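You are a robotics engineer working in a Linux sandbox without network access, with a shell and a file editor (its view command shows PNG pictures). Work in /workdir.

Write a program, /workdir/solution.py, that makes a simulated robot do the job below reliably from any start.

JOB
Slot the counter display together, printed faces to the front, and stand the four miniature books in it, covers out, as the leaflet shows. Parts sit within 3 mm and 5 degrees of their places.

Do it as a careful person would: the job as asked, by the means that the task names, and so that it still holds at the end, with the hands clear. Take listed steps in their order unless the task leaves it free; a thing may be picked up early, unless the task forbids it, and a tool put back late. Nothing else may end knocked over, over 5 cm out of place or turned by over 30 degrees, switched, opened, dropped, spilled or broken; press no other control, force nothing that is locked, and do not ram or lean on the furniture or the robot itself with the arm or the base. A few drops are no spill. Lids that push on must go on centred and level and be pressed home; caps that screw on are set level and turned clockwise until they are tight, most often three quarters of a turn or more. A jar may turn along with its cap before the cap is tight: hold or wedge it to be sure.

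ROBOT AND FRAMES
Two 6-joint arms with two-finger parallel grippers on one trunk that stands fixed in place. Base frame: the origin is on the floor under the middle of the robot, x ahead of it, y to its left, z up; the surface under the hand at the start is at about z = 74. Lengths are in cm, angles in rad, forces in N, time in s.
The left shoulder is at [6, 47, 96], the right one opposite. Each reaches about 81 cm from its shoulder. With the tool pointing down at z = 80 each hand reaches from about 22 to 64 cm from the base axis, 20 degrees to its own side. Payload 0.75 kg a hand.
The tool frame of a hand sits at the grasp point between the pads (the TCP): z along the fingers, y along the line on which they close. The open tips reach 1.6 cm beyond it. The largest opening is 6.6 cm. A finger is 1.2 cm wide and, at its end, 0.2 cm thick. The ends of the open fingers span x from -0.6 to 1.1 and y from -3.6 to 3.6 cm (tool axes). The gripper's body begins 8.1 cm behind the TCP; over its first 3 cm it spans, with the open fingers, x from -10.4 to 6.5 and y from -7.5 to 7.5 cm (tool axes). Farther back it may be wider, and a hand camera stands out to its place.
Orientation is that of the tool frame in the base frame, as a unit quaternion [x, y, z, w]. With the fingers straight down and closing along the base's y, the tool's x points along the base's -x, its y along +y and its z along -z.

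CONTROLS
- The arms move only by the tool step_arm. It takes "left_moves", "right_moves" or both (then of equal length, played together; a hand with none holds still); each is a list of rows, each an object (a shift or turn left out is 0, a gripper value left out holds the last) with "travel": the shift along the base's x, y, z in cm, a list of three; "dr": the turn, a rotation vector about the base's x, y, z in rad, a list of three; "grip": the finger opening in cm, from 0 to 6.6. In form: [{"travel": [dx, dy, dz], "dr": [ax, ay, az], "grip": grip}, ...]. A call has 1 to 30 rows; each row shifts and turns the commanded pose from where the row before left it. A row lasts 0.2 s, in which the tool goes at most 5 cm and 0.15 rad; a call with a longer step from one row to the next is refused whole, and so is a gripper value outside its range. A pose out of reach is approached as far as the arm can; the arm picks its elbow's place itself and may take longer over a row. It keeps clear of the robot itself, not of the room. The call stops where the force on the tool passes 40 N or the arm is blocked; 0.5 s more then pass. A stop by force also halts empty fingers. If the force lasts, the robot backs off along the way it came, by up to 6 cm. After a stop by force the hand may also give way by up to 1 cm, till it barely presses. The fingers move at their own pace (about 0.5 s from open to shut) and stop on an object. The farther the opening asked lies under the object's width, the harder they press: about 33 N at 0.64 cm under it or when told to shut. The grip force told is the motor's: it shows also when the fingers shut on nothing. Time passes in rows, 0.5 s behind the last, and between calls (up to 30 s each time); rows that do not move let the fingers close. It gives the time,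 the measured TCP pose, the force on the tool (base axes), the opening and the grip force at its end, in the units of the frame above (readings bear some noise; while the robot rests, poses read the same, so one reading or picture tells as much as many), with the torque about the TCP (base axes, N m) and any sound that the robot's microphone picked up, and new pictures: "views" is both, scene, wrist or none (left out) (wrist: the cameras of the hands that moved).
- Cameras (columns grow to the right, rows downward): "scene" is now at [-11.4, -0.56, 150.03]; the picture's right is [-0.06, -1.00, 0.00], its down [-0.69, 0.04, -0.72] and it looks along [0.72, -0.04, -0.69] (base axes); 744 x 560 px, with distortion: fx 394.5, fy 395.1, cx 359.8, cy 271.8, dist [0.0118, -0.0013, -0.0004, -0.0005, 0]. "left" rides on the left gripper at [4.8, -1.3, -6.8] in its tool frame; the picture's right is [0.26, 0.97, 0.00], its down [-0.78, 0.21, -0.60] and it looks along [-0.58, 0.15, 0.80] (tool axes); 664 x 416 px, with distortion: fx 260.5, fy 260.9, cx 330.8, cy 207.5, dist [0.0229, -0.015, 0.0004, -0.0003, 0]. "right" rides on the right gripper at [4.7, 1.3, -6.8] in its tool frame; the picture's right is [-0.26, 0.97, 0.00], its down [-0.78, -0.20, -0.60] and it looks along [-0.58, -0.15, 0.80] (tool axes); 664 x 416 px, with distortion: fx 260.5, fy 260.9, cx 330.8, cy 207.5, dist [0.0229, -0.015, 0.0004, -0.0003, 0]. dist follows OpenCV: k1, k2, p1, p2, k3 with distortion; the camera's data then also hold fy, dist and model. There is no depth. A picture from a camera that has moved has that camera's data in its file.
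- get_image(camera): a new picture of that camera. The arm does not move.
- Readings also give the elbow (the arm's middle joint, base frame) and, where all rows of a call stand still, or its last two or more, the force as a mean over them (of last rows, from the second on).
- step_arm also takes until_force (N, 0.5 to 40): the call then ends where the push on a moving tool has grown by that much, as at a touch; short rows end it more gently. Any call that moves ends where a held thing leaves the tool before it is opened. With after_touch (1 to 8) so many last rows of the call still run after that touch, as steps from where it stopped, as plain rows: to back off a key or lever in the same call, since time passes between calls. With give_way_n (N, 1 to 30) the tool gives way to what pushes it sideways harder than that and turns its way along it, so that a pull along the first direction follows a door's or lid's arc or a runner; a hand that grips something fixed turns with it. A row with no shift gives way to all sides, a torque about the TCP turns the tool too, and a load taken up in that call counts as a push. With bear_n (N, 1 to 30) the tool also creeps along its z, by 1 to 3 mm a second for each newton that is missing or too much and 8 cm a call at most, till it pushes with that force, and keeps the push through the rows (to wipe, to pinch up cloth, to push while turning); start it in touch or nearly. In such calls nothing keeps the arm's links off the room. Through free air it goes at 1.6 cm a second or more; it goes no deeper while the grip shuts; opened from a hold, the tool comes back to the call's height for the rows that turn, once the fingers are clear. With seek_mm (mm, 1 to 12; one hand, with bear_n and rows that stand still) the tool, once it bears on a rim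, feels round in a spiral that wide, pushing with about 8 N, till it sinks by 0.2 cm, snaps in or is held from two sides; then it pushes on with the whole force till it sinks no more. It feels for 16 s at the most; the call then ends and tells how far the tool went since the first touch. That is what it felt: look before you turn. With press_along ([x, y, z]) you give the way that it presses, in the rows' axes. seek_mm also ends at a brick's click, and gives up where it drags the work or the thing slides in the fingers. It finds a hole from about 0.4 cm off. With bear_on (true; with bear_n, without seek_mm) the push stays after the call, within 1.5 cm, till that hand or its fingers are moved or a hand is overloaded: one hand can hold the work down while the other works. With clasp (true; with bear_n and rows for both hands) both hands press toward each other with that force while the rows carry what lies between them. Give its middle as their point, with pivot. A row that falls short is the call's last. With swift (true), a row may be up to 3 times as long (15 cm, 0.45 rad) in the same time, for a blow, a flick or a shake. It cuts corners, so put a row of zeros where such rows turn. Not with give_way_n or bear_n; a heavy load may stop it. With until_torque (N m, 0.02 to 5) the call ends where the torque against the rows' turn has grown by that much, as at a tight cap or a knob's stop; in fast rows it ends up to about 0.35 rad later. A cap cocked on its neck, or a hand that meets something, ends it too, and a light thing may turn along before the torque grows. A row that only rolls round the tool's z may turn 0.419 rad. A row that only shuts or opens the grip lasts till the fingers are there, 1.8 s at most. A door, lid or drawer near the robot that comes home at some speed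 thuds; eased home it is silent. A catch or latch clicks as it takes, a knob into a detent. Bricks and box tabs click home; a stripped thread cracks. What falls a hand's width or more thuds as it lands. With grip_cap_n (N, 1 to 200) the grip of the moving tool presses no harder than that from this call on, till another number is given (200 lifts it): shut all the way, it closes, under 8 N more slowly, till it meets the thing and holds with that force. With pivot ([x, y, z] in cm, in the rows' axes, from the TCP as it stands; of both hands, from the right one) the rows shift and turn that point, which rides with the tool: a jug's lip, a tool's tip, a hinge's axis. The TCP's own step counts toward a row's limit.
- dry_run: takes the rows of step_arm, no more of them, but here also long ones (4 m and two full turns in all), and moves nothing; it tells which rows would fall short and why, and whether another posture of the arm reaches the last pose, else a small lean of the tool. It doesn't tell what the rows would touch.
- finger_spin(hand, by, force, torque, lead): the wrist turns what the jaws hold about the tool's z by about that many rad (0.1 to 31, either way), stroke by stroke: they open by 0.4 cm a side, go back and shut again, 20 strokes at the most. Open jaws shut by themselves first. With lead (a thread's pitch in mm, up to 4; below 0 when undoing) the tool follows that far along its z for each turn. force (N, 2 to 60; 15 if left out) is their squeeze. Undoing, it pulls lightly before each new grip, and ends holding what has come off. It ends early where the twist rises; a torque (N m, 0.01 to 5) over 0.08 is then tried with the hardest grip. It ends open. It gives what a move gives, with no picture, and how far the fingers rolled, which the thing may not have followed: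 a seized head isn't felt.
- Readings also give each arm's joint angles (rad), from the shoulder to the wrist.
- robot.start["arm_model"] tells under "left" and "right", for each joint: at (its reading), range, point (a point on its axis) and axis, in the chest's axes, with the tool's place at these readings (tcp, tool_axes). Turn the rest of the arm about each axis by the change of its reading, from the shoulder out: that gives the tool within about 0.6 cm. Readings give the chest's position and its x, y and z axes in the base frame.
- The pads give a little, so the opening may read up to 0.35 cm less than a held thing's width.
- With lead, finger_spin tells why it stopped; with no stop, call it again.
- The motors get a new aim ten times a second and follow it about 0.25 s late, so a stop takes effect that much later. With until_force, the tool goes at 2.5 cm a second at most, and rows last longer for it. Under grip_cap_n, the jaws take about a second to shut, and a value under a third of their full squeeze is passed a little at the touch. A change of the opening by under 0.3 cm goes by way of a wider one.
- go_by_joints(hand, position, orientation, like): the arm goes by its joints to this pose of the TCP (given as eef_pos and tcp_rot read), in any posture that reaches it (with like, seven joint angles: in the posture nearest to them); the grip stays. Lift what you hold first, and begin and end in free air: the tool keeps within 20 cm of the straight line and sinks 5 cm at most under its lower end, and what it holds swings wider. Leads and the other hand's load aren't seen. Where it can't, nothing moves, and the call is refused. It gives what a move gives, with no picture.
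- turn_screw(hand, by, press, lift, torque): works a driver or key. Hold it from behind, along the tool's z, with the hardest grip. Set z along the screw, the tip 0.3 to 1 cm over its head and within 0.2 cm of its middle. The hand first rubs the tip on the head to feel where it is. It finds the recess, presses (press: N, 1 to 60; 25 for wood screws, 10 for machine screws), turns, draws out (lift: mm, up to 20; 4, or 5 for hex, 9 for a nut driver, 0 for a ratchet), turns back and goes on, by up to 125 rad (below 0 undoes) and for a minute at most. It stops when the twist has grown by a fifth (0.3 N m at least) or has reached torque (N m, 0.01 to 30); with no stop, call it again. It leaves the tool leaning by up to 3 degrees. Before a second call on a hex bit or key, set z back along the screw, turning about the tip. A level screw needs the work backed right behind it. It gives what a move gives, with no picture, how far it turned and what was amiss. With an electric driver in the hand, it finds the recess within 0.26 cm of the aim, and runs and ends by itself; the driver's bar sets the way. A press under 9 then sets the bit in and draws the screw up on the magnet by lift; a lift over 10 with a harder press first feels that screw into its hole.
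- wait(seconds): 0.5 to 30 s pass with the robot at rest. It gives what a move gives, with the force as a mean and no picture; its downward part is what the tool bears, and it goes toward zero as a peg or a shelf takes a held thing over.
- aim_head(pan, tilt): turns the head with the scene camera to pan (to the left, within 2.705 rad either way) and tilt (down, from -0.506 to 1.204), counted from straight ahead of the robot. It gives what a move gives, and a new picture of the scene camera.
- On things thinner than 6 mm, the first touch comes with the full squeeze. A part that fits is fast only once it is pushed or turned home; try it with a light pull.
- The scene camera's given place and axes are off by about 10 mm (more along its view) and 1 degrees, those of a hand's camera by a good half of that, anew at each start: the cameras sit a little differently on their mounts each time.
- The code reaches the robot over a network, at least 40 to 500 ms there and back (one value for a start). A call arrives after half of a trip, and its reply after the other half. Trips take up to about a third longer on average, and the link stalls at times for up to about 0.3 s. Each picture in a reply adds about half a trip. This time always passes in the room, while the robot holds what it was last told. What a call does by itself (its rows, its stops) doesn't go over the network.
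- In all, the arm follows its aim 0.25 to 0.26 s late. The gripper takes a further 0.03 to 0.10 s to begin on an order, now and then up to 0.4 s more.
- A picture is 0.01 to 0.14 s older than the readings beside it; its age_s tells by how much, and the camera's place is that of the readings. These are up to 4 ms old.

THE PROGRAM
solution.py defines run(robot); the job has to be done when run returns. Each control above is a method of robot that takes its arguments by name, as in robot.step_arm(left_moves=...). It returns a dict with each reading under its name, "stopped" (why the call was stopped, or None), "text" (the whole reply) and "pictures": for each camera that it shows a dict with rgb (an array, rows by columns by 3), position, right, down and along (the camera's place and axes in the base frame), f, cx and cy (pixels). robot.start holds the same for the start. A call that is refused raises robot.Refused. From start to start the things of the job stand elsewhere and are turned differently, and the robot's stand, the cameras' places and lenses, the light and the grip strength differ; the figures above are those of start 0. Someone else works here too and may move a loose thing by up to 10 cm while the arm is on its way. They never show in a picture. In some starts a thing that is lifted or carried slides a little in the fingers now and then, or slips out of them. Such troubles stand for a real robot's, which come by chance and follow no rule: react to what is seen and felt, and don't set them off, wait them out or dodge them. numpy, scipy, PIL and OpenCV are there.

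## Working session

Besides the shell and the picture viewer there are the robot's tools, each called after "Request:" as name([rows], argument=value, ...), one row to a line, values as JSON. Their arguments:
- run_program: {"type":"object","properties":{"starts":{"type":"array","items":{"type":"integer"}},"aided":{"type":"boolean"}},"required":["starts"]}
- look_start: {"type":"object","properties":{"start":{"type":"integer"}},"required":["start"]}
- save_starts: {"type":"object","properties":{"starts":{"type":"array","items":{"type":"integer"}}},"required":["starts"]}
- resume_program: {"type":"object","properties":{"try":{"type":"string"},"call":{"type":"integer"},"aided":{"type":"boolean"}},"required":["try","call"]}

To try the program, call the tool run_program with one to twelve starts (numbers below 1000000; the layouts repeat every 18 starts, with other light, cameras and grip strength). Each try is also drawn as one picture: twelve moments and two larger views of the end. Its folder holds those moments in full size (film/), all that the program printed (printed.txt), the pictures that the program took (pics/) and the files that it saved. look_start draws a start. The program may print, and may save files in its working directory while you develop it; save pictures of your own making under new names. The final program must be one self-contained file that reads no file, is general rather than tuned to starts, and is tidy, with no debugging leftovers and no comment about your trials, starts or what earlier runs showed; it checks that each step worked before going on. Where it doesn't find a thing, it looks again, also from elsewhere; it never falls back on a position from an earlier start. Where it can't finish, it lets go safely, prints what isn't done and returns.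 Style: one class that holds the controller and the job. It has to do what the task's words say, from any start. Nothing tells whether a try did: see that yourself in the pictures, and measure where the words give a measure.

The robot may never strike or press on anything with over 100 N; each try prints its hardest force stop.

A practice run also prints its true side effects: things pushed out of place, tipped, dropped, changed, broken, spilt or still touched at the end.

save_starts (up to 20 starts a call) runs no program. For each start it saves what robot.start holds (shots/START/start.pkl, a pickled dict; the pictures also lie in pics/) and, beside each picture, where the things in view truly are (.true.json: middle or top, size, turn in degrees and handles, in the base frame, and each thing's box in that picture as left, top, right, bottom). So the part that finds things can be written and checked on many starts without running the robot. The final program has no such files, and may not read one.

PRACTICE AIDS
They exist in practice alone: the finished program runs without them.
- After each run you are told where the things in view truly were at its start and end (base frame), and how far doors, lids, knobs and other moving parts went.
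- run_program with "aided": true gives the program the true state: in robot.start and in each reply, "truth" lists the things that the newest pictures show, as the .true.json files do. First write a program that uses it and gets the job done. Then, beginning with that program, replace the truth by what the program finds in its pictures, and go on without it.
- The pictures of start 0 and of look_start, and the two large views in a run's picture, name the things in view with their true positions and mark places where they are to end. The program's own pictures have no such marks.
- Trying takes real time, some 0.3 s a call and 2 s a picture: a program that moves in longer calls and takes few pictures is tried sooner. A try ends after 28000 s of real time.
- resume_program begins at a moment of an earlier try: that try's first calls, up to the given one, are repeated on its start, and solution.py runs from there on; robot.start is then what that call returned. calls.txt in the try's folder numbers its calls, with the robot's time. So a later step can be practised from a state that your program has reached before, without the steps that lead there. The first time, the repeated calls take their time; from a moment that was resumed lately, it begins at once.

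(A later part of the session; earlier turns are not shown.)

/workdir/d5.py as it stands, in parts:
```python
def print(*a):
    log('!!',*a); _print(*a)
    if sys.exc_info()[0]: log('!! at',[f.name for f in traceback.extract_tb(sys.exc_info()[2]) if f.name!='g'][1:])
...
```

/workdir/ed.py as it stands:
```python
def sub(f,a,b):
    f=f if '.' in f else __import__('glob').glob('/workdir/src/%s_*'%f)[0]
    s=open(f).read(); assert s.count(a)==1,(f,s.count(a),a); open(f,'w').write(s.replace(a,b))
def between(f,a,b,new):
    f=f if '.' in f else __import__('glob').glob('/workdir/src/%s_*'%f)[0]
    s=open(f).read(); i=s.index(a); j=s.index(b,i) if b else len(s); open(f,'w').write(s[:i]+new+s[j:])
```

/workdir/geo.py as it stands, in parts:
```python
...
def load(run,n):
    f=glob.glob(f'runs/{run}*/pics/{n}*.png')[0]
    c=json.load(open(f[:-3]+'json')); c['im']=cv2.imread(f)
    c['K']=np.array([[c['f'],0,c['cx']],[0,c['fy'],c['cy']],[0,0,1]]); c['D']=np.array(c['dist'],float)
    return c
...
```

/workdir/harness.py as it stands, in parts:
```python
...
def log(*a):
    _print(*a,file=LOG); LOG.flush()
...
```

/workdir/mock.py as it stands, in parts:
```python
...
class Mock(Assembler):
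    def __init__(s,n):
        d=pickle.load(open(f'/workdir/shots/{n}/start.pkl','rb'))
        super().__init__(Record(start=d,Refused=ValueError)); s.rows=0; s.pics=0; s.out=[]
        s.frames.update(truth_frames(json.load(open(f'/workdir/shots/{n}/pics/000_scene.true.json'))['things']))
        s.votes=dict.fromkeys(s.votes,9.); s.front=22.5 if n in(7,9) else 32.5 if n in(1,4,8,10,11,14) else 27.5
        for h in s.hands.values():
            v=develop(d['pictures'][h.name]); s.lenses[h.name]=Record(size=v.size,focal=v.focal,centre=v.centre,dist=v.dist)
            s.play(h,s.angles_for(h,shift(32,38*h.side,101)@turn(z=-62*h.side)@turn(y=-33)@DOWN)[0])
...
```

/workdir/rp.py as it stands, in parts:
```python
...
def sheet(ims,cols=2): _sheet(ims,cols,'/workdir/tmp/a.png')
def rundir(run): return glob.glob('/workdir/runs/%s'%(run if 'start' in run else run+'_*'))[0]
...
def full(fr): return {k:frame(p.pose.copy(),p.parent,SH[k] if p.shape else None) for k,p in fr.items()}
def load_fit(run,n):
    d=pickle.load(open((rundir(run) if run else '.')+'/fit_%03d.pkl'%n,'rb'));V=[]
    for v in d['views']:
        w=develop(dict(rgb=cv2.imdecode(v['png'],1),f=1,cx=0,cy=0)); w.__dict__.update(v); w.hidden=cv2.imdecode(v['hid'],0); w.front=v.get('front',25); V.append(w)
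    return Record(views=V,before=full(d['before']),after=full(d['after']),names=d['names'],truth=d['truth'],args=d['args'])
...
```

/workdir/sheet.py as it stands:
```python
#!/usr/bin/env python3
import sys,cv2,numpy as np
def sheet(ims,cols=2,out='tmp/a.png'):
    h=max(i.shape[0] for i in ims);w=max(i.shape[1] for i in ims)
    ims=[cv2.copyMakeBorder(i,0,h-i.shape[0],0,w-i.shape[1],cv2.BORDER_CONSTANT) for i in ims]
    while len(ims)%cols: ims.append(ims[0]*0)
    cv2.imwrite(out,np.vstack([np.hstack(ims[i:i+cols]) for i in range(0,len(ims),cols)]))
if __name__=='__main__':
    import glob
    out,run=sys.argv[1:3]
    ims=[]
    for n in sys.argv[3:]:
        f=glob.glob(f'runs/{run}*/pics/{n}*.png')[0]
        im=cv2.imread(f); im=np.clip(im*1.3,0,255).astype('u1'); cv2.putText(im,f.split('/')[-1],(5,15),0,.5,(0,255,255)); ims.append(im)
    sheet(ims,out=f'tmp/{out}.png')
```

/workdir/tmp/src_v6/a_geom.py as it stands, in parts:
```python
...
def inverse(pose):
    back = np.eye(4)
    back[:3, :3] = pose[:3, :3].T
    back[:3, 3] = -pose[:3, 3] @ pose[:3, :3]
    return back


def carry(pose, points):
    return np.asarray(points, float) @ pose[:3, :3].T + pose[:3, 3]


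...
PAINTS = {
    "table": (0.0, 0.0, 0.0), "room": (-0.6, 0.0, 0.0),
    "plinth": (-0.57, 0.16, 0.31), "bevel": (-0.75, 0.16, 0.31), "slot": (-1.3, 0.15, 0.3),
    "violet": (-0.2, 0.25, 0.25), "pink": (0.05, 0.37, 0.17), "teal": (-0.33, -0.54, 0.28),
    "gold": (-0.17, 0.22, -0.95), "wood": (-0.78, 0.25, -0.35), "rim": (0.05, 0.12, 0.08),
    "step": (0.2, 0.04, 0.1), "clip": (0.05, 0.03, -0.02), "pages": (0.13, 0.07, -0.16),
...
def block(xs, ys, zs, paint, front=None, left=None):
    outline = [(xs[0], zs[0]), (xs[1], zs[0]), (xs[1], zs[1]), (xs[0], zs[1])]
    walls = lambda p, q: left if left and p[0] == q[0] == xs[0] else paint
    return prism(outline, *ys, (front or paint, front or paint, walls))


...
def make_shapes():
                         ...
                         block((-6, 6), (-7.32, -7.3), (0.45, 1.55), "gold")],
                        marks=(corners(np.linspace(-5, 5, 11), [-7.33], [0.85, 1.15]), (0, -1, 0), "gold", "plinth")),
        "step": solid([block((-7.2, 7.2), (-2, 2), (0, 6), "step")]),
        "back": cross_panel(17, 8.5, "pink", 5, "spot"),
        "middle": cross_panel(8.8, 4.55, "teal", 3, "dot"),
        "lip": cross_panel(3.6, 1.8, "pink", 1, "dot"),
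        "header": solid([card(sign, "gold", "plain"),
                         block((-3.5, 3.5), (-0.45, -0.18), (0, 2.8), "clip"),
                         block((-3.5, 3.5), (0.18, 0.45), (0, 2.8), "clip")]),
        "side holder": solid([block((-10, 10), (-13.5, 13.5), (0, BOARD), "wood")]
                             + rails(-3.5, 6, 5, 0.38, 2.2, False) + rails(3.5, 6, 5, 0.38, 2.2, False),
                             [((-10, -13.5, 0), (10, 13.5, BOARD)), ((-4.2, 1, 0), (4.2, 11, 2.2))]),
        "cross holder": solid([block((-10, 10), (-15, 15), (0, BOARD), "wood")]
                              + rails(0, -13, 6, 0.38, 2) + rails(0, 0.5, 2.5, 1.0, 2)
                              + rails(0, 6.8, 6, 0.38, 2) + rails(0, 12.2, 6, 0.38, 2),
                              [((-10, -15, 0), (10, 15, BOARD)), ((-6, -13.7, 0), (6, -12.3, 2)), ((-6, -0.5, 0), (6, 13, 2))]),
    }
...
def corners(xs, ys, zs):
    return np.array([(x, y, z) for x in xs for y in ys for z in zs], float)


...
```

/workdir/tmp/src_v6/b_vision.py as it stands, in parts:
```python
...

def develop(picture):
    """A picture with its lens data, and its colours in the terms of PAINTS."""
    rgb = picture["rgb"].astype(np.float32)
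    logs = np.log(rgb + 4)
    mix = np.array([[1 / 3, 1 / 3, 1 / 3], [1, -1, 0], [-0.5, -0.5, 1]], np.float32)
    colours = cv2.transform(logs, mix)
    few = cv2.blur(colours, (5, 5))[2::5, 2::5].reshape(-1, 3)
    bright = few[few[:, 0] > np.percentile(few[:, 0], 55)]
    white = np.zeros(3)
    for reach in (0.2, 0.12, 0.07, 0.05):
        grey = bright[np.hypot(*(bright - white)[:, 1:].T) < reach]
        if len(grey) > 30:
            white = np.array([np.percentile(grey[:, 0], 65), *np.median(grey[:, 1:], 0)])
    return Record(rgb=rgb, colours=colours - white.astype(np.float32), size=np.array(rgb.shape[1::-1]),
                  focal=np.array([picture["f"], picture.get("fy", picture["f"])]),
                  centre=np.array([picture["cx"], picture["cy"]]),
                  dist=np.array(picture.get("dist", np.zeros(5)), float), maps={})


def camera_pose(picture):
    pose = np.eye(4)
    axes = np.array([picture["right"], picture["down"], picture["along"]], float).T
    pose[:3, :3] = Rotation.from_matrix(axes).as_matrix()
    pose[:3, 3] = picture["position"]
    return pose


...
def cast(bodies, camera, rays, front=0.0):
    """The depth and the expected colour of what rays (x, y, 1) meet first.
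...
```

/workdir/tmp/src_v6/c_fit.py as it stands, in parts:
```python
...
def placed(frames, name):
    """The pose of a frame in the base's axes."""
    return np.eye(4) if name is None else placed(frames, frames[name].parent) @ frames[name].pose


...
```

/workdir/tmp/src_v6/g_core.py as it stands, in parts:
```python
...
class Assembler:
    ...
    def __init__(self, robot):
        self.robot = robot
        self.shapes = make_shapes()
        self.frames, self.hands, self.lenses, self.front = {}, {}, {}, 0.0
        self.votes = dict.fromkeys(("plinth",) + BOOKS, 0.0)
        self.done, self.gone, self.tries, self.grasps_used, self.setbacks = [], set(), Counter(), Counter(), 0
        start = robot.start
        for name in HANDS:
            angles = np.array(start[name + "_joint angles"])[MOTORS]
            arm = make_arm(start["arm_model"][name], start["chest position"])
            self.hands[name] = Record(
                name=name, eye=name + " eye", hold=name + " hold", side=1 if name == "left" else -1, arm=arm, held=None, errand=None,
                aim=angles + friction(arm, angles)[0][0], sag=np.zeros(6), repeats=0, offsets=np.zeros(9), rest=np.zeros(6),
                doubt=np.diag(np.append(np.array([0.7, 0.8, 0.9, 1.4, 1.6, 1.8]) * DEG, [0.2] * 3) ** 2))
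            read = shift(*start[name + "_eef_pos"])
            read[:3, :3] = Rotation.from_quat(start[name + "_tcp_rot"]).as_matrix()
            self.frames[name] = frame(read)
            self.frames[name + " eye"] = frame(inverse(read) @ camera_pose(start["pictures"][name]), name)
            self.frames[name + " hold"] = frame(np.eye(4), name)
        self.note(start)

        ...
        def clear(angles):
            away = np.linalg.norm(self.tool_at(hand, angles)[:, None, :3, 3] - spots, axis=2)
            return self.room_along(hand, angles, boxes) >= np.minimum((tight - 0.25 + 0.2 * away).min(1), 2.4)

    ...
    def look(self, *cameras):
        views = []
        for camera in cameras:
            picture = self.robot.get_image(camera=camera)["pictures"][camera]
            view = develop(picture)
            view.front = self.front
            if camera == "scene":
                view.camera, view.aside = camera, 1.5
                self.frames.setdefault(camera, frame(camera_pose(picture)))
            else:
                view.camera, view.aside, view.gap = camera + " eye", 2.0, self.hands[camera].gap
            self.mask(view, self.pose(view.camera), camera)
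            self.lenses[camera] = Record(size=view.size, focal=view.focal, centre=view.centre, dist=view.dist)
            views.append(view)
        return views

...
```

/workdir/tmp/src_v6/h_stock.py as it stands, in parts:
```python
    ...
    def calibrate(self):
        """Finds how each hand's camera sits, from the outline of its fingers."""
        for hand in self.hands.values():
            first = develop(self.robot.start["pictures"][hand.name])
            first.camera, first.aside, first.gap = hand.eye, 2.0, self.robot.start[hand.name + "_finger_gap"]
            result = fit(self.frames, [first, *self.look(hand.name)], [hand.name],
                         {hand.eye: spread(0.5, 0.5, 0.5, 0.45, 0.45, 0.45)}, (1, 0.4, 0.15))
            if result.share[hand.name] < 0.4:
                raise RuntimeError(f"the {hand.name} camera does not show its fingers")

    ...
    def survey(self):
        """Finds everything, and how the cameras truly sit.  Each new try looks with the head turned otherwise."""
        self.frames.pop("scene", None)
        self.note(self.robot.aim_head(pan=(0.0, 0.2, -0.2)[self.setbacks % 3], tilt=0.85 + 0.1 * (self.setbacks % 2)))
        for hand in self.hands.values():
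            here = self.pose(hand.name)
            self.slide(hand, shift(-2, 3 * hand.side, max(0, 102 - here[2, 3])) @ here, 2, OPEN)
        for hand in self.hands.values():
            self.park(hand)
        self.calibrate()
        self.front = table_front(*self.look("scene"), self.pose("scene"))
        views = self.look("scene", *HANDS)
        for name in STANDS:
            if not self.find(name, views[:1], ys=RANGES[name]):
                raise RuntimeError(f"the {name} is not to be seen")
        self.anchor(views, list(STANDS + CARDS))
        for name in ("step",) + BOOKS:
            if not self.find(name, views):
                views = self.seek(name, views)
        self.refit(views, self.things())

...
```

```bash
cd /workdir; cat > t41.py <<'E'
import glob,re,sys,numpy as np
np.set_printoptions(precision=2,suppress=True,linewidth=200)
v=lambda s:np.array(s.split(),float)
for run in sys.argv[1:]:
  D={}
  for d in sorted(glob.glob('runs/%s_start*'%run)):
    L=open(d+'/log.txt').read()
    for tag in ('PUSHED to -0.10','FREE fault \S+','REVIEW fault \S+'):
      for m in re.finditer(tag+r' (red|green|yellow|blue|step|header) ends .* mid \[(.*?)\] true \[(.*?)\]',L):
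        D.setdefault((m[1],tag[:4]),[]).append(np.r_[v(m[2])[:2],v(m[3])[:2]])
  print(run)
  for k in sorted(D):
    a=np.array(D[k]); e=a[:,:2]-a[:,2:]
    print('  %-7s %s n%2d'%(*k,len(a)),'est',a[:,:2].mean(0),'sd',a[:,:2].std(0),' true',a[:,2:].mean(0),'sd',a[:,2:].std(0),' err',e.mean(0),'sd',e.std(0),'max %.2f'%np.linalg.norm(e,axis=1).max())
E
python3 t41.py 026 027
```

```text
026
  blue    FREE n13 est [ 0.04 -0.1 ] sd [0.11 0.07]  true [ 0.05 -0.07] sd [0.13 0.08]  err [-0.01 -0.03] sd [0.04 0.05] max 0.10
  blue    PUSH n28 est [ 0.04 -0.  ] sd [0.14 0.1 ]  true [ 0.06 -0.07] sd [0.15 0.11]  err [-0.02  0.06] sd [0.03 0.05] max 0.15
  blue    REVI n10 est [ 0.03 -0.07] sd [0.07 0.06]  true [ 0.02 -0.05] sd [0.09 0.08]  err [ 0.01 -0.02] sd [0.04 0.04] max 0.09
  green   FREE n13 est [-0.  0.] sd [0.1 0.1]  true [0.03 0.04] sd [0.11 0.13]  err [-0.03 -0.04] sd [0.04 0.06] max 0.12
  green   PUSH n21 est [0.   0.06] sd [0.09 0.13]  true [-0.    0.07] sd [0.1  0.14]  err [ 0.   -0.02] sd [0.05 0.07] max 0.16
  green   REVI n10 est [0.06 0.  ] sd [0.05 0.05]  true [0.07 0.02] sd [0.07 0.09]  err [-0.01 -0.02] sd [0.03 0.05] max 0.10
  header  FREE n10 est [ 0.02 -0.03] sd [0.1  0.03]  true [ 0.08 -0.01] sd [0.1  0.03]  err [-0.06 -0.02] sd [0.07 0.05] max 0.18
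  header  PUSH n10 est [-0.02 -0.02] sd [0.09 0.06]  true [0.03 0.01] sd [0.09 0.07]  err [-0.04 -0.03] sd [0.05 0.07] max 0.16
  red     FREE n10 est [ 0.01 -0.05] sd [0.06 0.06]  true [ 0.06 -0.03] sd [0.07 0.07]  err [-0.05 -0.02] sd [0.04 0.06] max 0.14
  red     PUSH n12 est [0.02 0.04] sd [0.06 0.06]  true [0.06 0.01] sd [0.05 0.08]  err [-0.04  0.03] sd [0.04 0.05] max 0.13
  red     REVI n10 est [0.02 0.02] sd [0.05 0.06]  true [ 0.07 -0.01] sd [0.06 0.07]  err [-0.05  0.03] sd [0.02 0.06] max 0.12
  step    FREE n12 est [-0.04 -0.01] sd [0.07 0.06]  true [-0.05  0.01] sd [0.08 0.07]  err [ 0.01 -0.01] sd [0.05 0.04] max 0.10
  step    PUSH n17 est [-0.04 -0.  ] sd [0.05 0.09]  true [-0.03 -0.04] sd [0.07 0.1 ]  err [-0.01  0.04] sd [0.05 0.04] max 0.13
  yellow  FREE n10 est [-0.03  0.  ] sd [0.08 0.04]  true [ 0. -0.] sd [0.09 0.06]  err [-0.04  0.  ] sd [0.03 0.06] max 0.12
  yellow  PUSH n16 est [-0.02  0.03] sd [0.13 0.07]  true [0.03 0.03] sd [0.14 0.08]  err [-0.05  0.01] sd [0.04 0.05] max 0.15
  yellow  REVI n10 est [-0.04  0.01] sd [0.07 0.04]  true [ 0. -0.] sd [0.09 0.06]  err [-0.04  0.01] sd [0.04 0.04] max 0.14
027
  blue    FREE n11 est [-0.04 -0.02] sd [0.06 0.03]  true [-0.07 -0.03] sd [0.09 0.08]  err [0.03 0.01] sd [0.05 0.07] max 0.14
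  blue    PUSH n15 est [-0.03  0.03] sd [0.08 0.04]  true [-0.06 -0.05] sd [0.11 0.08]  err [0.03 0.08] sd [0.05 0.07] max 0.19
  blue    REVI n11 est [-0.04 -0.03] sd [0.07 0.04]  true [-0.07 -0.03] sd [0.09 0.08]  err [ 0.03 -0.  ] sd [0.05 0.06] max 0.12
  green   FREE n13 est [-0.04 -0.04] sd [0.08 0.09]  true [-0.06 -0.06] sd [0.08 0.13]  err [0.02 0.02] sd [0.03 0.06] max 0.12
  green   PUSH n20 est [-0.02  0.02] sd [0.1  0.07]  true [-0.03 -0.04] sd [0.11 0.11]  err [0.02 0.06] sd [0.05 0.07] max 0.18
  green   REVI n11 est [-0.02 -0.02] sd [0.07 0.08]  true [-0.04 -0.03] sd [0.07 0.12]  err [0.02 0.02] sd [0.04 0.06] max 0.12
  header  FREE n11 est [-0.03  0.01] sd [0.06 0.04]  true [-0.04 -0.04] sd [0.09 0.07]  err [0.01 0.04] sd [0.05 0.09] max 0.16
  header  PUSH n11 est [-0.05  0.06] sd [0.05 0.07]  true [-0.06  0.01] sd [0.08 0.12]  err [0.01 0.05] sd [0.05 0.08] max 0.17
  red     FREE n12 est [-0.01 -0.04] sd [0.07 0.1 ]  true [-0.01 -0.05] sd [0.08 0.12]  err [-0.    0.01] sd [0.04 0.06] max 0.11
  red     PUSH n24 est [0.01 0.01] sd [0.12 0.07]  true [ 0.03 -0.04] sd [0.13 0.11]  err [-0.02  0.06] sd [0.04 0.07] max 0.18
  red     REVI n11 est [-0.04  0.02] sd [0.06 0.09]  true [-0.02 -0.03] sd [0.08 0.13]  err [-0.02  0.05] sd [0.04 0.06] max 0.15
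  step    FREE n11 est [ 0.01 -0.02] sd [0.08 0.05]  true [ 0.01 -0.03] sd [0.09 0.07]  err [-0.    0.01] sd [0.04 0.04] max 0.10
  step    PUSH n16 est [ 0.   -0.05] sd [0.08 0.07]  true [-0.   -0.08] sd [0.12 0.09]  err [0.01 0.03] sd [0.06 0.06] max 0.13
  yellow  FREE n11 est [-0.04  0.  ] sd [0.07 0.05]  true [-0.03 -0.04] sd [0.08 0.07]  err [-0.01  0.04] sd [0.04 0.05] max 0.14
  yellow  PUSH n19 est [-0.04  0.02] sd [0.08 0.1 ]  true [-0.02 -0.04] sd [0.1  0.13]  err [-0.02  0.06] sd [0.04 0.06] max 0.18
  yellow  REVI n11 est [-0.06  0.  ] sd [0.06 0.06]  true [-0.03 -0.04] sd [0.08 0.07]  err [-0.03  0.04] sd [0.04 0.04] max 0.13/workdir/t41.py:8: SyntaxWarning: invalid escape sequence '\S'
  for tag in ('PUSHED to -0.10','FREE fault \S+','REVIEW fault \S+'):
/workdir/t41.py:8: SyntaxWarning: invalid escape sequence '\S'
  for tag in ('PUSHED to -0.10','FREE fault \S+','REVIEW fault \S+'):
```

```bash
cd /workdir; W=200 ./lg2 027_start91 "checkpoint right side" | head -75 | grep -v "^\[[0-9 s]*\] [a-z ]* \[.*\] -\?[0-9]* err"; python3 rp.py 027_start91 31 32
```

```text
[115 240s] == checkpoint right side
[116 245s] reckon left [. 0 . 0 -3. -2.]
[116 245s] TAKE step cost 2.9 tilt 20
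[117 249s] reckon right [3. 0 8. 0 -9. .]
[119 249s] fit#25 right+scene step 109/0.48 moved [-.1 -.01 0 -.01 .01 .39] err [.27 .12 .] -179.0 1.4s
[120 254s] stroke r miss [.09 -.13 -.24] rot [. -.2 .]
[122 254s] fit#26 right+scene step 127/0.91 moved [0 -.04 -.01 0 .01 -.06] err [.31 .12 -.01] -179.1 1.0s
[123 258s] stroke r miss [.08 -.19 -.23] rot [. -.3 -.5]
[124 260s] stroke r miss [. .01 -.1] rot [-.1 -.1 -.4]
[125 266s] THRUST r miss [.13 -.01 -.04] rot [.1 -.1 -.4]
[126 267s] gap right .0 -> 3.9
[129 279s] reckon right [. 0 -6. 4. 3. -3.]
[132 282s] fit#27 left+right step 149/0.67 moved [.17 -.05 -.02 .19 -.07 -.27] err [.25 .03 .06] -179.8 2.3s
[133 287s] stroke r miss [.01 .23 -.32] rot [.5 -.2 .]
[134 289s] stroke r miss [.24 .1 -.25] rot [.6 -.5 .2]
[135 292s] stroke r miss [.1 .01 -.23] rot [.4 -.1 .3]
[136 295s] stroke r miss [.04 .01 .02] rot [.4 0 .1]
[138 295s] fit#28 left+right step 148/0.70 moved [-.04 .07 .09 .25 .21 -.27] err [.21 .05 .] -180.0 1.2s
[139 299s] slid [-.21 -2.91 11.01] [-.29 -1.4 10.96] miss [-.16 .07 .08 .29 -.03 -.01]
[141 299s] fit#29 left+right step 156/0.61 moved [.02 .02 -.07 .08 -.13 .11] err [.2 .1 .02] -179.5 1.6s
[142 302s] slid [.53 -2.82 10.97] [.44 -1.28 10.88] miss [.01 .07 .02 .23 -.28 .12]
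[143 304s] slid [.56 -2.68 8.86] [.49 -1.19 8.78] miss [.03 -.03 .12 .07 -.33 -.09]
[145 304s] fit#30 left+right step 161/0.65 moved [-.02 .03 -.04 .1 .05 -.09] err [.25 .07 -.02] -179.8 2.8s
[146 308s] slid [. -1.9 7.86] [. -1.86 7.82] miss [.06 -.13 .04 .28 -.02 .17]
[148 308s] fit#31 left+right step 162/0.65 moved [.02 -.06 .05 -.08 -.01 .02] err [.22 .09 -.01] -179.5 .8s
[149 313s] slid [.08 .01 2.07] [.08 .04 1.99] miss [.02 -.1 .03 .3 -.18 .09]
[150 315s] stroke r miss [-.16 -.16 .26] rot [-.8 .6 -.2]
[151 318s] stroke r miss [.19 .03 -.23] rot [-.2 -.3 -.1]
[152 320s] stroke r miss [.15 .25 -.08] rot [.1 -.4 -.]
[153 323s] stroke r miss [-.04 -.17 .13] rot [-.3 .2 .3]
[155 323s] fit#32 left+right step 156/0.33 plinth 182/0.46 moved [. 0 . 0 . .] err [.22 .1 .13] -179.4 1.1s
[155 323s] fit#33 left+right step 156/0.33 plinth 183/0.46 moved [. 0 . 0 . .] err [.22 .1 .13] -179.4 3.6s
!! Trouble: the step is not where it was
!! at ['assemble', 'fit_in', 'fit_in', 'lower', 'line_up', 'line_up', 'expect']
[155 323s] RECOVER
[158 336s] reckon left [11. -5. 0 -5. 0 11.]
[161 336s] fit#34 scene+left+right cross holder 218/0.61 moved [.11 -.02 0 0 0 -.42] err [.25 .12 -.] .3 7.2s
[165 345s] fit#35 left+right step 176/0.69 moved [. 0 -.08 .53 -.43 -.06] err [.06 .13 -.] 179.9 2.3s
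[166 349s] stroke r miss [-.08 .03 .09] rot [.1 -.1 .1]
[168 349s] fit#36 left+right step 175/0.68 moved [.03 0 -.07 -.16 -.37 -.09] err [.13 .14 -.07] 180.0 .8s
[169 353s] slid [.24 -1.22 10.76] [.15 -2.79 10.78] miss [.06 .04 -.13 .08 .13 -.27]
[171 353s] fit#37 left+right step 174/0.61 moved [.04 -.02 -.17 -.05 .02 .05] err [.12 .18 -.1] 179.9 1.0s
[172 356s] slid [-.61 -1.25 10.76] [-.69 -2.8 10.79] miss [. .03 -.12 0 .15 -.17]
[173 358s] slid [-.57 -1.41 8.53] [-.64 -2.83 8.55] miss [-.08 .07 -.16 .18 .17 .34]
[175 358s] fit#38 left+right step 167/0.56 moved [.01 .01 .14 -.24 -.06 -.18] err [.08 .19 -.02] -179.7 1.1s
[176 362s] slid [-.04 -2.08 7.88] [-.04 -2.09 7.83] miss [-.02 .08 .05 .22 -.08 -.03]
[178 362s] fit#39 left+right step 172/0.60 moved [-.04 .02 -.03 .16 .02 .07] err [.06 .14 -.08] -179.7 1.3s
[179 367s] slid [-.08 -.27 1.99] [-.08 -.19 2.] miss [-.06 .17 0 .13 .11 .47]
[180 370s] stroke r miss [-.06 -.07 -.01] rot [. 0 .2]
[182 370s] fit#40 left+right step 147/0.31 moved [. 0 . 0 . .] err [.06 .19 -.01] -179.7 .6s
[182 370s] fit#41 left+right step 151/0.30 moved [. 0 . 0 . .] err [.06 .19 -.01] -179.7 .7s
!! Trouble: the step is not where it was
!! at ['assemble', 'fit_in', 'fit_in', 'lower', 'line_up', 'line_up', 'expect']
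[182 370s] RECOVER
[188 383s] fit#42 scene+left+right cross holder 224/0.58 moved [-.01 -.04 0 0 0 -.24] err [.21 .13 -.] .1 3.1s
```

```bash
cd /workdir; grep -m3 "step.*/0\.[0-3]" runs/027_start94/log.txt | cut -c1-150; python3 rp.py 027_start91 32z 32n
```

```text
[123 309s]   fit#28 left+right step 168/0.09 moved [0. 0. 0. 0. 0. 0.] err [-0.68 -1.    2.34] 0.7 0.8s
[123 309s]   fit#29 left+right step 167/0.29 moved [0. 0. 0. 0. 0. 0.] err [-0.68 -1.    2.34] 0.7 0.9s
[132 328s]   fit#31 left+right step 171/0.08 moved [0. 0. 0. 0. 0. 0.] err [-0.77 -0.81  2.31] 0.4 2.5s
```

View /workdir/tmp/a.png

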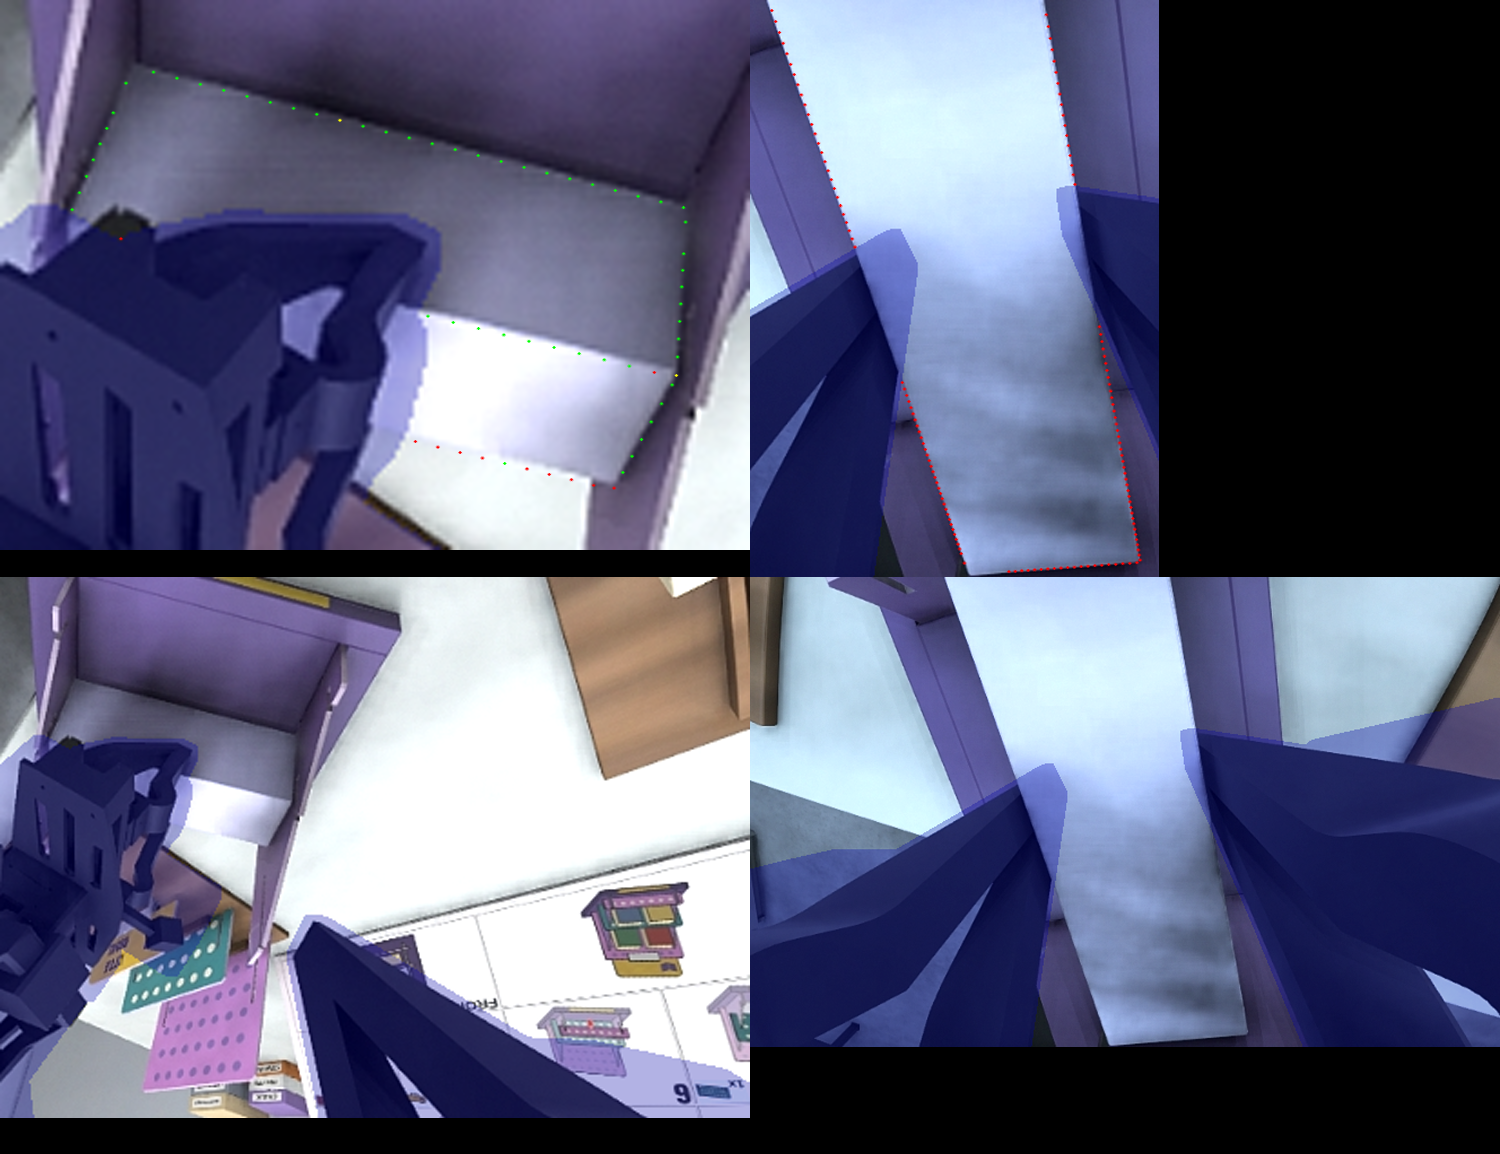

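```bash
cd /workdir; cat > t42.py <<'E'
from rp import *
def white_of(v):
    logs=np.log(v.rgb+4); mix = np.array([[1 / 3, 1 / 3, 1 / 3], [1, -1, 0], [-0.5, -0.5, 1]], np.float32)
    return (cv2.transform(logs,mix)-v.colours)[0,0]
if __name__=='__main__':
  for run in sys.argv[1:]:
    W={}
    for p in sorted(glob.glob(rundir(run)+'/fit_*.pkl')):
        n=int(p[-7:-4]); f=load_fit(run,n)
        for v in f.views: W.setdefault(v.camera,[]).append((n,*white_of(v),f.names[0]))
    for c,w in W.items():
        a=np.array([x[1:4] for x in w]); med=np.median(a,0)
        print(run,c,len(w),'first',a[0],'med',med,'sd',a.std(0),'outliers',[(x[0],x[4][:4],str((np.array(x[1:4])-med).round(2))) for x in w if np.abs(np.array(x[2:4])-med[1:]).max()>.045][:6])
E
python3 t42.py 027_start91 027_start64 027_start94 026_start85 026_start78
```

```text
027_start91 scene 22 first [ 5.   -0.11  0.14] med [ 4.99 -0.11  0.14] sd [0. 0. 0.] outliers []
027_start91 left eye 85 first [ 5.17 -0.03  0.04] med [ 5.19 -0.03  0.03] sd [0.1  0.   0.01] outliers [(10, 'plin', '[-0.47 -0.    0.05]')]
027_start91 right eye 74 first [ 5.25 -0.14  0.16] med [ 4.76 -0.07 -0.  ] sd [2.18 0.05 0.06] outliers [(1, 'cros', '[ 0.49 -0.07  0.16]'), (13, 'left', '[ 0.35 -0.07  0.17]'), (14, 'left', '[ 0.29 -0.07  0.17]'), (15, 'left', '[ 0.28 -0.07  0.17]'), (16, 'left', '[ 0.29 -0.07  0.17]'), (17, 'left', '[ 0.29 -0.07  0.17]')]
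027_start64 scene 32 first [ 4.97 -0.05  0.04] med [ 4.96 -0.05  0.04] sd [0. 0. 0.] outliers []
027_start64 left eye 130 first [ 5.05 -0.07  0.05] med [ 5.2  -0.07  0.03] sd [0.14 0.   0.01] outliers []
027_start64 right eye 126 first [ 5.18 -0.02 -0.  ] med [ 5.08 -0.02 -0.  ] sd [0.13 0.01 0.03] outliers [(4, 'plin', '[-0.53 -0.01  0.05]'), (22, 'step', '[-0.47 -0.01  0.06]'), (23, 'step', '[0.2  0.03 0.12]'), (24, 'step', '[0.18 0.03 0.12]'), (25, 'step', '[0.18 0.03 0.12]'), (26, 'step', '[0.15 0.03 0.12]')]
027_start94 scene 36 first [ 5.04 -0.04  0.05] med [ 5.03 -0.04  0.05] sd [0. 0. 0.] outliers []
027_start94 left eye 140 first [ 5.39 -0.04  0.01] med [ 5.26 -0.03  0.01] sd [0.11 0.   0.01] outliers []
027_start94 right eye 144 first [ 5.19 -0.02  0.04] med [ 5.17 -0.02  0.  ] sd [0.15 0.   0.02] outliers [(9, 'plin', '[-0.45 -0.    0.06]'), (64, 'midd', '[-0.58 -0.    0.06]'), (65, 'midd', '[-0.52 -0.    0.07]'), (66, 'midd', '[-0.56 -0.01  0.07]'), (67, 'midd', '[-0.62 -0.01  0.07]'), (71, 'lip', '[-0.37 -0.    0.05]')]
026_start85 scene 43 first [ 4.91 -0.09  0.08] med [ 4.91 -0.09  0.08] sd [0. 0. 0.] outliers []
026_start85 left eye 101 first [ 5.19 -0.14  0.14] med [ 5.29 -0.14  0.14] sd [0.13 0.   0.01] outliers [(18, 'plin', '[-0.51 -0.02  0.07]'), (105, 'gree', '[-0.6  -0.02  0.06]'), (106, 'gree', '[-0.33 -0.01  0.05]')]
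026_start85 right eye 106 first [ 5.43 -0.11  0.09] med [ 5.4  -0.11  0.11] sd [0.18 0.02 0.03] outliers [(8, 'step', '[ 0.16  0.11 -0.11]'), (9, 'step', '[ 0.16  0.11 -0.11]'), (14, 'step', '[ 0.14  0.05 -0.08]'), (40, 'step', '[ 0.16  0.1  -0.1 ]'), (55, 'midd', '[ 0.15  0.08 -0.09]'), (56, 'midd', '[ 0.15  0.08 -0.1 ]')]
026_start78 scene 50 first [ 5.21 -0.06  0.1 ] med [ 5.2  -0.06  0.1 ] sd [0. 0. 0.] outliers []
026_start78 left eye 122 first [ 5.4  -0.06  0.09] med [ 5.42 -0.06  0.08] sd [0.18 0.02 0.04] outliers [(10, 'left', '[ 0.13  0.03 -0.07]'), (12, 'left', '[ 0.13  0.06 -0.08]'), (13, 'left', '[ 0.12  0.03 -0.07]'), (14, 'left', '[ 0.12  0.03 -0.07]'), (15, 'left', '[ 0.13  0.06 -0.08]'), (16, 'left', '[ 0.13  0.06 -0.08]')]
026_start78 right eye 118 first [ 5.24 -0.07  0.12] med [ 5.32 -0.07  0.09] sd [0.2  0.01 0.02] outliers [(7, 'plin', '[-0.65 -0.02  0.07]'), (8, 'plin', '[-0.65 -0.02  0.07]'), (34, 'step', '[-0.1  -0.01  0.08]'), (65, 'lip', '[-0.6  -0.02  0.08]'), (66, 'lip', '[-0.38 -0.02  0.07]'), (67, 'lip', '[-0.85 -0.02  0.08]')]
```

```bash
cd /workdir; cat > t43.py <<'E'
from t42 import *
for run in sys.argv[1:]:
    rows=[]
    for p in sorted(glob.glob(rundir(run)+'/fit_*.pkl'))[::4]:
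        n=int(p[-7:-4]); f=load_fit(run,n)
        for v in f.views:
            if v.camera=='scene': continue
            cam=placed(f.after,v.camera); px=corners(np.arange(10,v.size[0]-10,12),np.arange(10,v.size[1]-10,12),[1]); rays=np.c_[(px[:,:2]-v.centre)/v.focal,np.ones(len(px))]
            bodies=[(q.shape,inverse(cam)@placed(f.after,k)) for k,q in f.after.items() if q.shape]
            d,c=cast(bodies,cam,rays,33); spot=carry(cam,rays*d[:,None]); ok=(np.abs(c).sum(1)==0)&(v.hidden[px[:,1].astype(int),px[:,0].astype(int)]==0)&(spot[:,0]<66)
            t=v.rgb[px[ok,1].astype(int),px[ok,0].astype(int)]
            if len(t)>20: rows.append((v.camera[0],n,v.rgb.mean(),((v.rgb/255)**2.2).mean()**(1/2.2)*255,np.percentile(t,65,axis=0),white_of(v)[0],(v.rgb>=254).mean((0,1))))
    for r in sorted(rows,key=lambda r:r[0])[::2]: print(run,r[0],r[1],'mean %.0f lin %.0f'%r[2:4],'table',r[4].round(),'est %.0f'%(np.exp(r[5])-4),'clip',r[6])
f=load_fit('026_start85',8); print(np.bincount(f.views[0].rgb[...,2].astype(int).ravel())[235:])
E
python3 t43.py 026_start85
```

```text
026_start85 l 1 mean 106 lin 128 table [181. 209. 222.] est 175 clip [0. 0. 0.]
026_start85 l 21 mean 101 lin 130 table [182. 210. 223.] est 199 clip [0. 0. 0.]
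026_start85 l 29 mean 79 lin 107 table [173. 199. 211.] est 197 clip [0. 0. 0.]
026_start85 l 37 mean 96 lin 118 table [164. 190. 201.] est 179 clip [0. 0. 0.]
026_start85 l 45 mean 109 lin 132 table [185. 214. 226.] est 183 clip [0. 0. 0.]
026_start85 l 53 mean 88 lin 115 table [190. 221. 233.] est 187 clip [0. 0. 0.]
026_start85 l 61 mean 98 lin 121 table [187. 216. 228.] est 171 clip [0. 0. 0.]
026_start85 l 69 mean 84 lin 107 table [177. 205. 216.] est 158 clip [0. 0. 0.]
026_start85 l 77 mean 109 lin 133 table [190. 219. 231.] est 200 clip [0. 0. 0.]
026_start85 l 85 mean 126 lin 153 table [201. 233. 247.] est 223 clip [0.   0.   0.01]
026_start85 l 93 mean 123 lin 148 table [190. 221. 235.] est 211 clip [0. 0. 0.]
026_start85 l 101 mean 86 lin 111 table [180. 208. 220.] est 199 clip [0. 0. 0.]
026_start85 l 117 mean 65 lin 88 table [180. 209. 220.] est 185 clip [0. 0. 0.]
026_start85 r 1 mean 134 lin 158 table [217. 241. 248.] est 224 clip [0.   0.01 0.04]
026_start85 r 9 mean 149 lin 175 table [239. 254. 255.] est 254 clip [0.09 0.23 0.27]
026_start85 r 25 mean 117 lin 140 table [204. 229. 237.] est 215 clip [0.   0.04 0.05]
026_start85 r 33 mean 111 lin 136 table [223. 249. 254.] est 205 clip [0.   0.05 0.07]
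026_start85 r 41 mean 135 lin 159 table [227. 254. 255.] est 230 clip [0.   0.09 0.12]
026_start85 r 49 mean 127 lin 156 table [225. 252. 255.] est 227 clip [0.01 0.07 0.12]
026_start85 r 57 mean 110 lin 130 table [239. 254. 255.] est 148 clip [0.01 0.05 0.07]
026_start85 r 69 mean 94 lin 110 table [197. 221. 230.] est 137 clip [0. 0. 0.]
026_start85 r 77 mean 136 lin 164 table [226. 253. 255.] est 231 clip [0.01 0.09 0.14]
026_start85 r 89 mean 130 lin 156 table [209. 232. 241.] est 212 clip [0.   0.05 0.09]
026_start85 r 101 mean 103 lin 130 table [218. 244. 252.] est 203 clip [0.   0.01 0.05]
026_start85 r 109 mean 123 lin 150 table [230. 254. 254.] est 216 clip [0.02 0.1  0.12]
026_start85 r 117 mean 92 lin 117 table [194. 215. 222.] est 195 clip [0.   0.   0.01]
[  399   441   475   464   418   460   454   454   454   478   504   570   521   564   618   619   737  1213  5426 17742 55869]
```

```bash
cd /workdir; python3 - <<'E'
from ed import *
between('b','def develop(picture):','def camera_pose','''def colours_of(logs):
    """Brightness, redness and blueness, from the logarithms of red, green and blue."""
    return cv2.transform(logs, np.array([[1 / 3, 1 / 3, 1 / 3], [1, -1, 0], [-0.5, -0.5, 1]], np.float32))


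def table_white(picture):
    """The red, green and blue of the table, in a picture that shows much of it."""
    few = cv2.blur(picture["rgb"].astype(np.float32), (5, 5))[2::5, 2::5].reshape(-1, 1, 3)
    logs, sound = np.log(few[:, 0] + 4), few.max((1, 2)) < 251
    colours = colours_of(logs[:, None])[:, 0]
    bright = sound & (colours[:, 0] >= np.percentile(colours[sound, 0], 60))
    grey = bright
    for reach in (0.2, 0.12, 0.07, 0.05):
        apart = np.hypot(*(colours[:, 1:] - np.median(colours[grey, 1:], 0)).T)
        grey = bright & (apart <= max(reach, np.percentile(apart[bright], 10)))
    tint = np.median(logs[grey] - colours[grey, :1], 0)
    return np.exp(np.percentile(colours[grey | ~sound, 0], 60) + tint) - 4


def develop(picture, white):
    """A picture with its lens data, and its colours in the terms of PAINTS.  Burnt-out highlights are taken for white."""
    rgb = picture["rgb"].astype(np.float32)
    logs = np.log(rgb / white.astype(np.float32) + 0.02)
    logs = np.where(rgb >= 253, logs.max(2, keepdims=True), logs)
    return Record(rgb=rgb, colours=colours_of(logs), size=np.array(rgb.shape[1::-1]),
                  focal=np.array([picture["f"], picture.get("fy", picture["f"])]),
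                  centre=np.array([picture["cx"], picture["cy"]]),
                  dist=np.array(picture.get("dist", np.zeros(5)), float), maps={})


''')
sub('g','''            view = develop(picture)
''','''            if camera not in self.whites:
                self.whites[camera] = table_white(picture)
            view = develop(picture, self.whites[camera])
''')
sub('g','self.frames, self.hands, self.lenses, self.front = {}, {}, {}, 0.0','self.frames, self.hands, self.lenses, self.whites, self.front = {}, {}, {}, {}, 0.0')
sub('h','''            first = develop(self.robot.start["pictures"][hand.name])
''','''            views = self.look(hand.name)
            first = develop(self.robot.start["pictures"][hand.name], self.whites[hand.name])
''')
sub('h','[first, *self.look(hand.name)]','[first, *views]')
sub('h','''        self.frames.pop("scene", None)
''','''        self.frames.pop("scene", None)
        self.whites.clear()
''')
sub('a','''                         block((-3.5, 3.5), (0.18, 0.45), (0, 2.8), "clip")]),''','''                         (block((-3.5, 3.5), (0.18, 0.45), (0, 2.8), "clip")[0], [])]),''')
sub('rp.py',"""def load_fit(run,n):
""","""WH={}
def whites(run):
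    if run not in WH:
        WH[run]={v['camera']:table_white(dict(rgb=cv2.imdecode(v['png'],1))) for v in pickle.load(open(rundir(run)+'/fit_001.pkl','rb'))['views']}
    return WH[run]
def load_fit(run,n):
""")
sub('rp.py',"f=1,cx=0,cy=0));","f=1,cx=0,cy=0),whites(run)[v['camera']]);")
sub('mock.py',"develop(d['pictures'][h.name])","develop(d['pictures'][h.name],np.ones(3))")
E
cat > t44.py <<'E'
from rp import *
old={}; src=open('/workdir/tmp/src_v6/b_vision.py').read(); exec(src[src.index('def develop'):src.index('def camera_pose')],globals().copy(),old)
def old_white(rgb):
    v=old['develop'](dict(rgb=rgb,f=1,cx=0,cy=0)); return (colours_of(np.log(v.rgb+4))-v.colours)[0,0]
for d in sorted(glob.glob('/workdir/runs/02[467]_start*')):
    run=d.split('/')[-1]; s=run
    for v in pickle.load(open(d+'/fit_001.pkl','rb'))['views']:
        rgb=cv2.imdecode(v['png'],1); w=table_white(dict(rgb=rgb)); c=colours_of(np.log(w+4).astype('f')[None,None])[0,0]
        s+=' | %s %s d%s'%(v['camera'][0],w.round().astype(int),(c-old_white(rgb)).round(2))
    print(s.replace('  ',' ').replace('0.','.'))
E
python3 t44.py
```

```text
024_start50 | s [155 160 157] d[-. . -.] | l [196 204 197] d[-.01 .  -. ] | r [200 206 193] d[-.01 -.  . ]
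024_start51 | s [152 157 157] d[ . . -.] | l [196 203 200] d[-. . -.] | r [176 178 172] d[-.01 .01 -.01]
024_start52 | s [134 146 155] d[-. . -.] | l [174 186 189] d[-. . .] | r [163 180 182] d[-.01 .  -. ]
024_start53 | s [132 143 153] d[ . . -.] | l [166 183 197] d[-.01 -.  -. ] | r [145 158 168] d[ . . -.]
024_start54 | s [136 151 153] d[ . . -.] | l [178 191 194] d[-. -. -.] | r [178 190 189] d[-.01 .01 -.01]
024_start55 | s [162 170 175] d[-. . -.] | l [169 180 186] d[-. . -.] | r [172 184 187] d[-.01 .  . ]
024_start57 | s [136 142 145] d[ . . -.] | l [153 169 177] d[-. -. .] | r [140 147 152] d[-. . -.]
024_start58 | s [151 164 173] d[-. . -.] | l [152 174 191] d[-. -. -.] | r [164 172 181] d[ .01 .  -. ]
024_start60 | s [136 143 150] d[ . . -.] | l [181 178 172] d[-. . -.] | r [147 151 157] d[ .02 .  -. ]
024_start61 | s [136 137 138] d[-. . -.] | l [190 198 197] d[-. . .] | r [167 171 172] d[-. . -.]
024_start63 | s [131 131 129] d[ . . -.] | l [157 163 157] d[-. -. .] | r [164 167 160] d[-.01 .  . ]
024_start67 | s [134 144 151] d[ . . -.] | l [155 166 170] d[-. . -.] | r [137 147 149] d[-.01 .  . ]
026_start68 | s [108 115 117] d[ . . -.] | l [217 226 227] d[-.01 .01 .01] | r [181 192 183] d[-.01 .  . ]
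026_start69 | s [112 125 132] d[-. . -.] | l [153 172 180] d[-. . -.] | r [168 180 184] d[-. . -.]
026_start70 | s [135 142 150] d[-. . -.] | l [143 146 144] d[-. . -.] | r [160 171 173] d[-.01 .  . ]
026_start71 | s [144 152 151] d[-. . -.] | l [195 219 219] d[-.01 .  . ] | r [175 189 188] d[-. . -.]
026_start73 | s [123 131 139] d[ . . -.] | l [136 150 164] d[-.01 .  -. ] | r [140 150 159] d[-.01 .  -. ]
026_start76 | s [115 139 160] d[-.13 -.01 .04] | l [157 168 173] d[-. -. -.] | r [158 167 175] d[-. . -.]
026_start78 | s [169 179 192] d[ . . -.] | l [203 215 230] d[-.01 .  .01] | r [169 181 196] d[-.02 .01 -.01]
026_start79 | s [131 137 137] d[ . . -.] | l [154 170 165] d[-. -. -.] | r [131 136 138] d[ . . -.]
026_start80 | s [147 151 146] d[-. . -.] | l [163 170 162] d[-. . -.] | r [146 155 154] d[-.  .01 -.01]
026_start81 | s [183 183 173] d[-.  .  -.01] | l [185 186 175] d[-. . .] | r [193 195 186] d[-. . -.]
026_start82 | s [127 135 138] d[-. . .] | l [156 155 147] d[-.01 -.  -. ] | r [149 158 158] d[-.01 .  . ]
026_start85 | s [123 135 139] d[ . -. -.] | l [154 177 190] d[-.01 .01 -. ] | r [204 227 236] d[-.01 .  .01]
027_start31 | s [122 131 135] d[-. . -.] | l [147 157 163] d[-.01 .  -. ] | r [170 162 155] d[-.01 .  . ]
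027_start64 | s [134 141 143] d[-. -. -.] | l [144 153 155] d[-.01 .  -. ] | r [171 173 172] d[-.01 .  -. ]
027_start83 | s [123 139 147] d[ . . -.] | l [178 197 202] d[-.01 .  -. ] | r [124 135 142] d[-.02 -.  -. ]
027_start84 | s [156 163 167] d[ . . -.] | l [155 159 156] d[-. . -.] | r [170 173 173] d[-.  .  -.01]
027_start86 | s [128 134 137] d[-. . .] | l [142 147 152] d[-.01 .  . ] | r [148 157 153] d[-.01 -.  . ]
027_start91 | s [130 145 158] d[ . -. -.] | l [166 171 175] d[-.01 .  -. ] | r [164 189 208] d[-.01 .  -. ]
027_start93 | s [147 157 154] d[-. . -.] | l [184 194 184] d[-. -. .] | r [172 180 177] d[-. . -.]
027_start94 | s [145 151 155] d[-. . -.] | l [210 218 217] d[-. -. -.] | r [170 173 178] d[-.01 .  -. ]
027_start96 | s [160 160 153] d[ . . -.] | l [198 213 207] d[-. . .] | r [182 182 171] d[-.03 .  -. ]
027_start97 | s [135 137 131] d[ . . -.] | l [150 153 143] d[-. -. .] | r [144 146 137] d[-.  .01 -. ]
027_start98 | s [129 131 129] d[-. . -.] | l [184 187 182] d[-. -. -.] | r [172 181 183] d[-.01 .01 -. ]
027_start99 | s [149 155 157] d[-. . -.] | l [120 128 127] d[-. -. .] | r [177 186 185] d[-.01 .  -. ]
```

```bash
cd /workdir; python3 - <<'E'
from rp import *
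f=load_fit('026_start76',1); v=f.views[0]
c=v.colours; sheet([v.rgb[...,::-1].astype('u1'),cv2.applyColorMap(np.clip(128+c[...,2]*1000,0,255).astype('u1'),cv2.COLORMAP_JET)],2)
E
```

```text
(no output)
```

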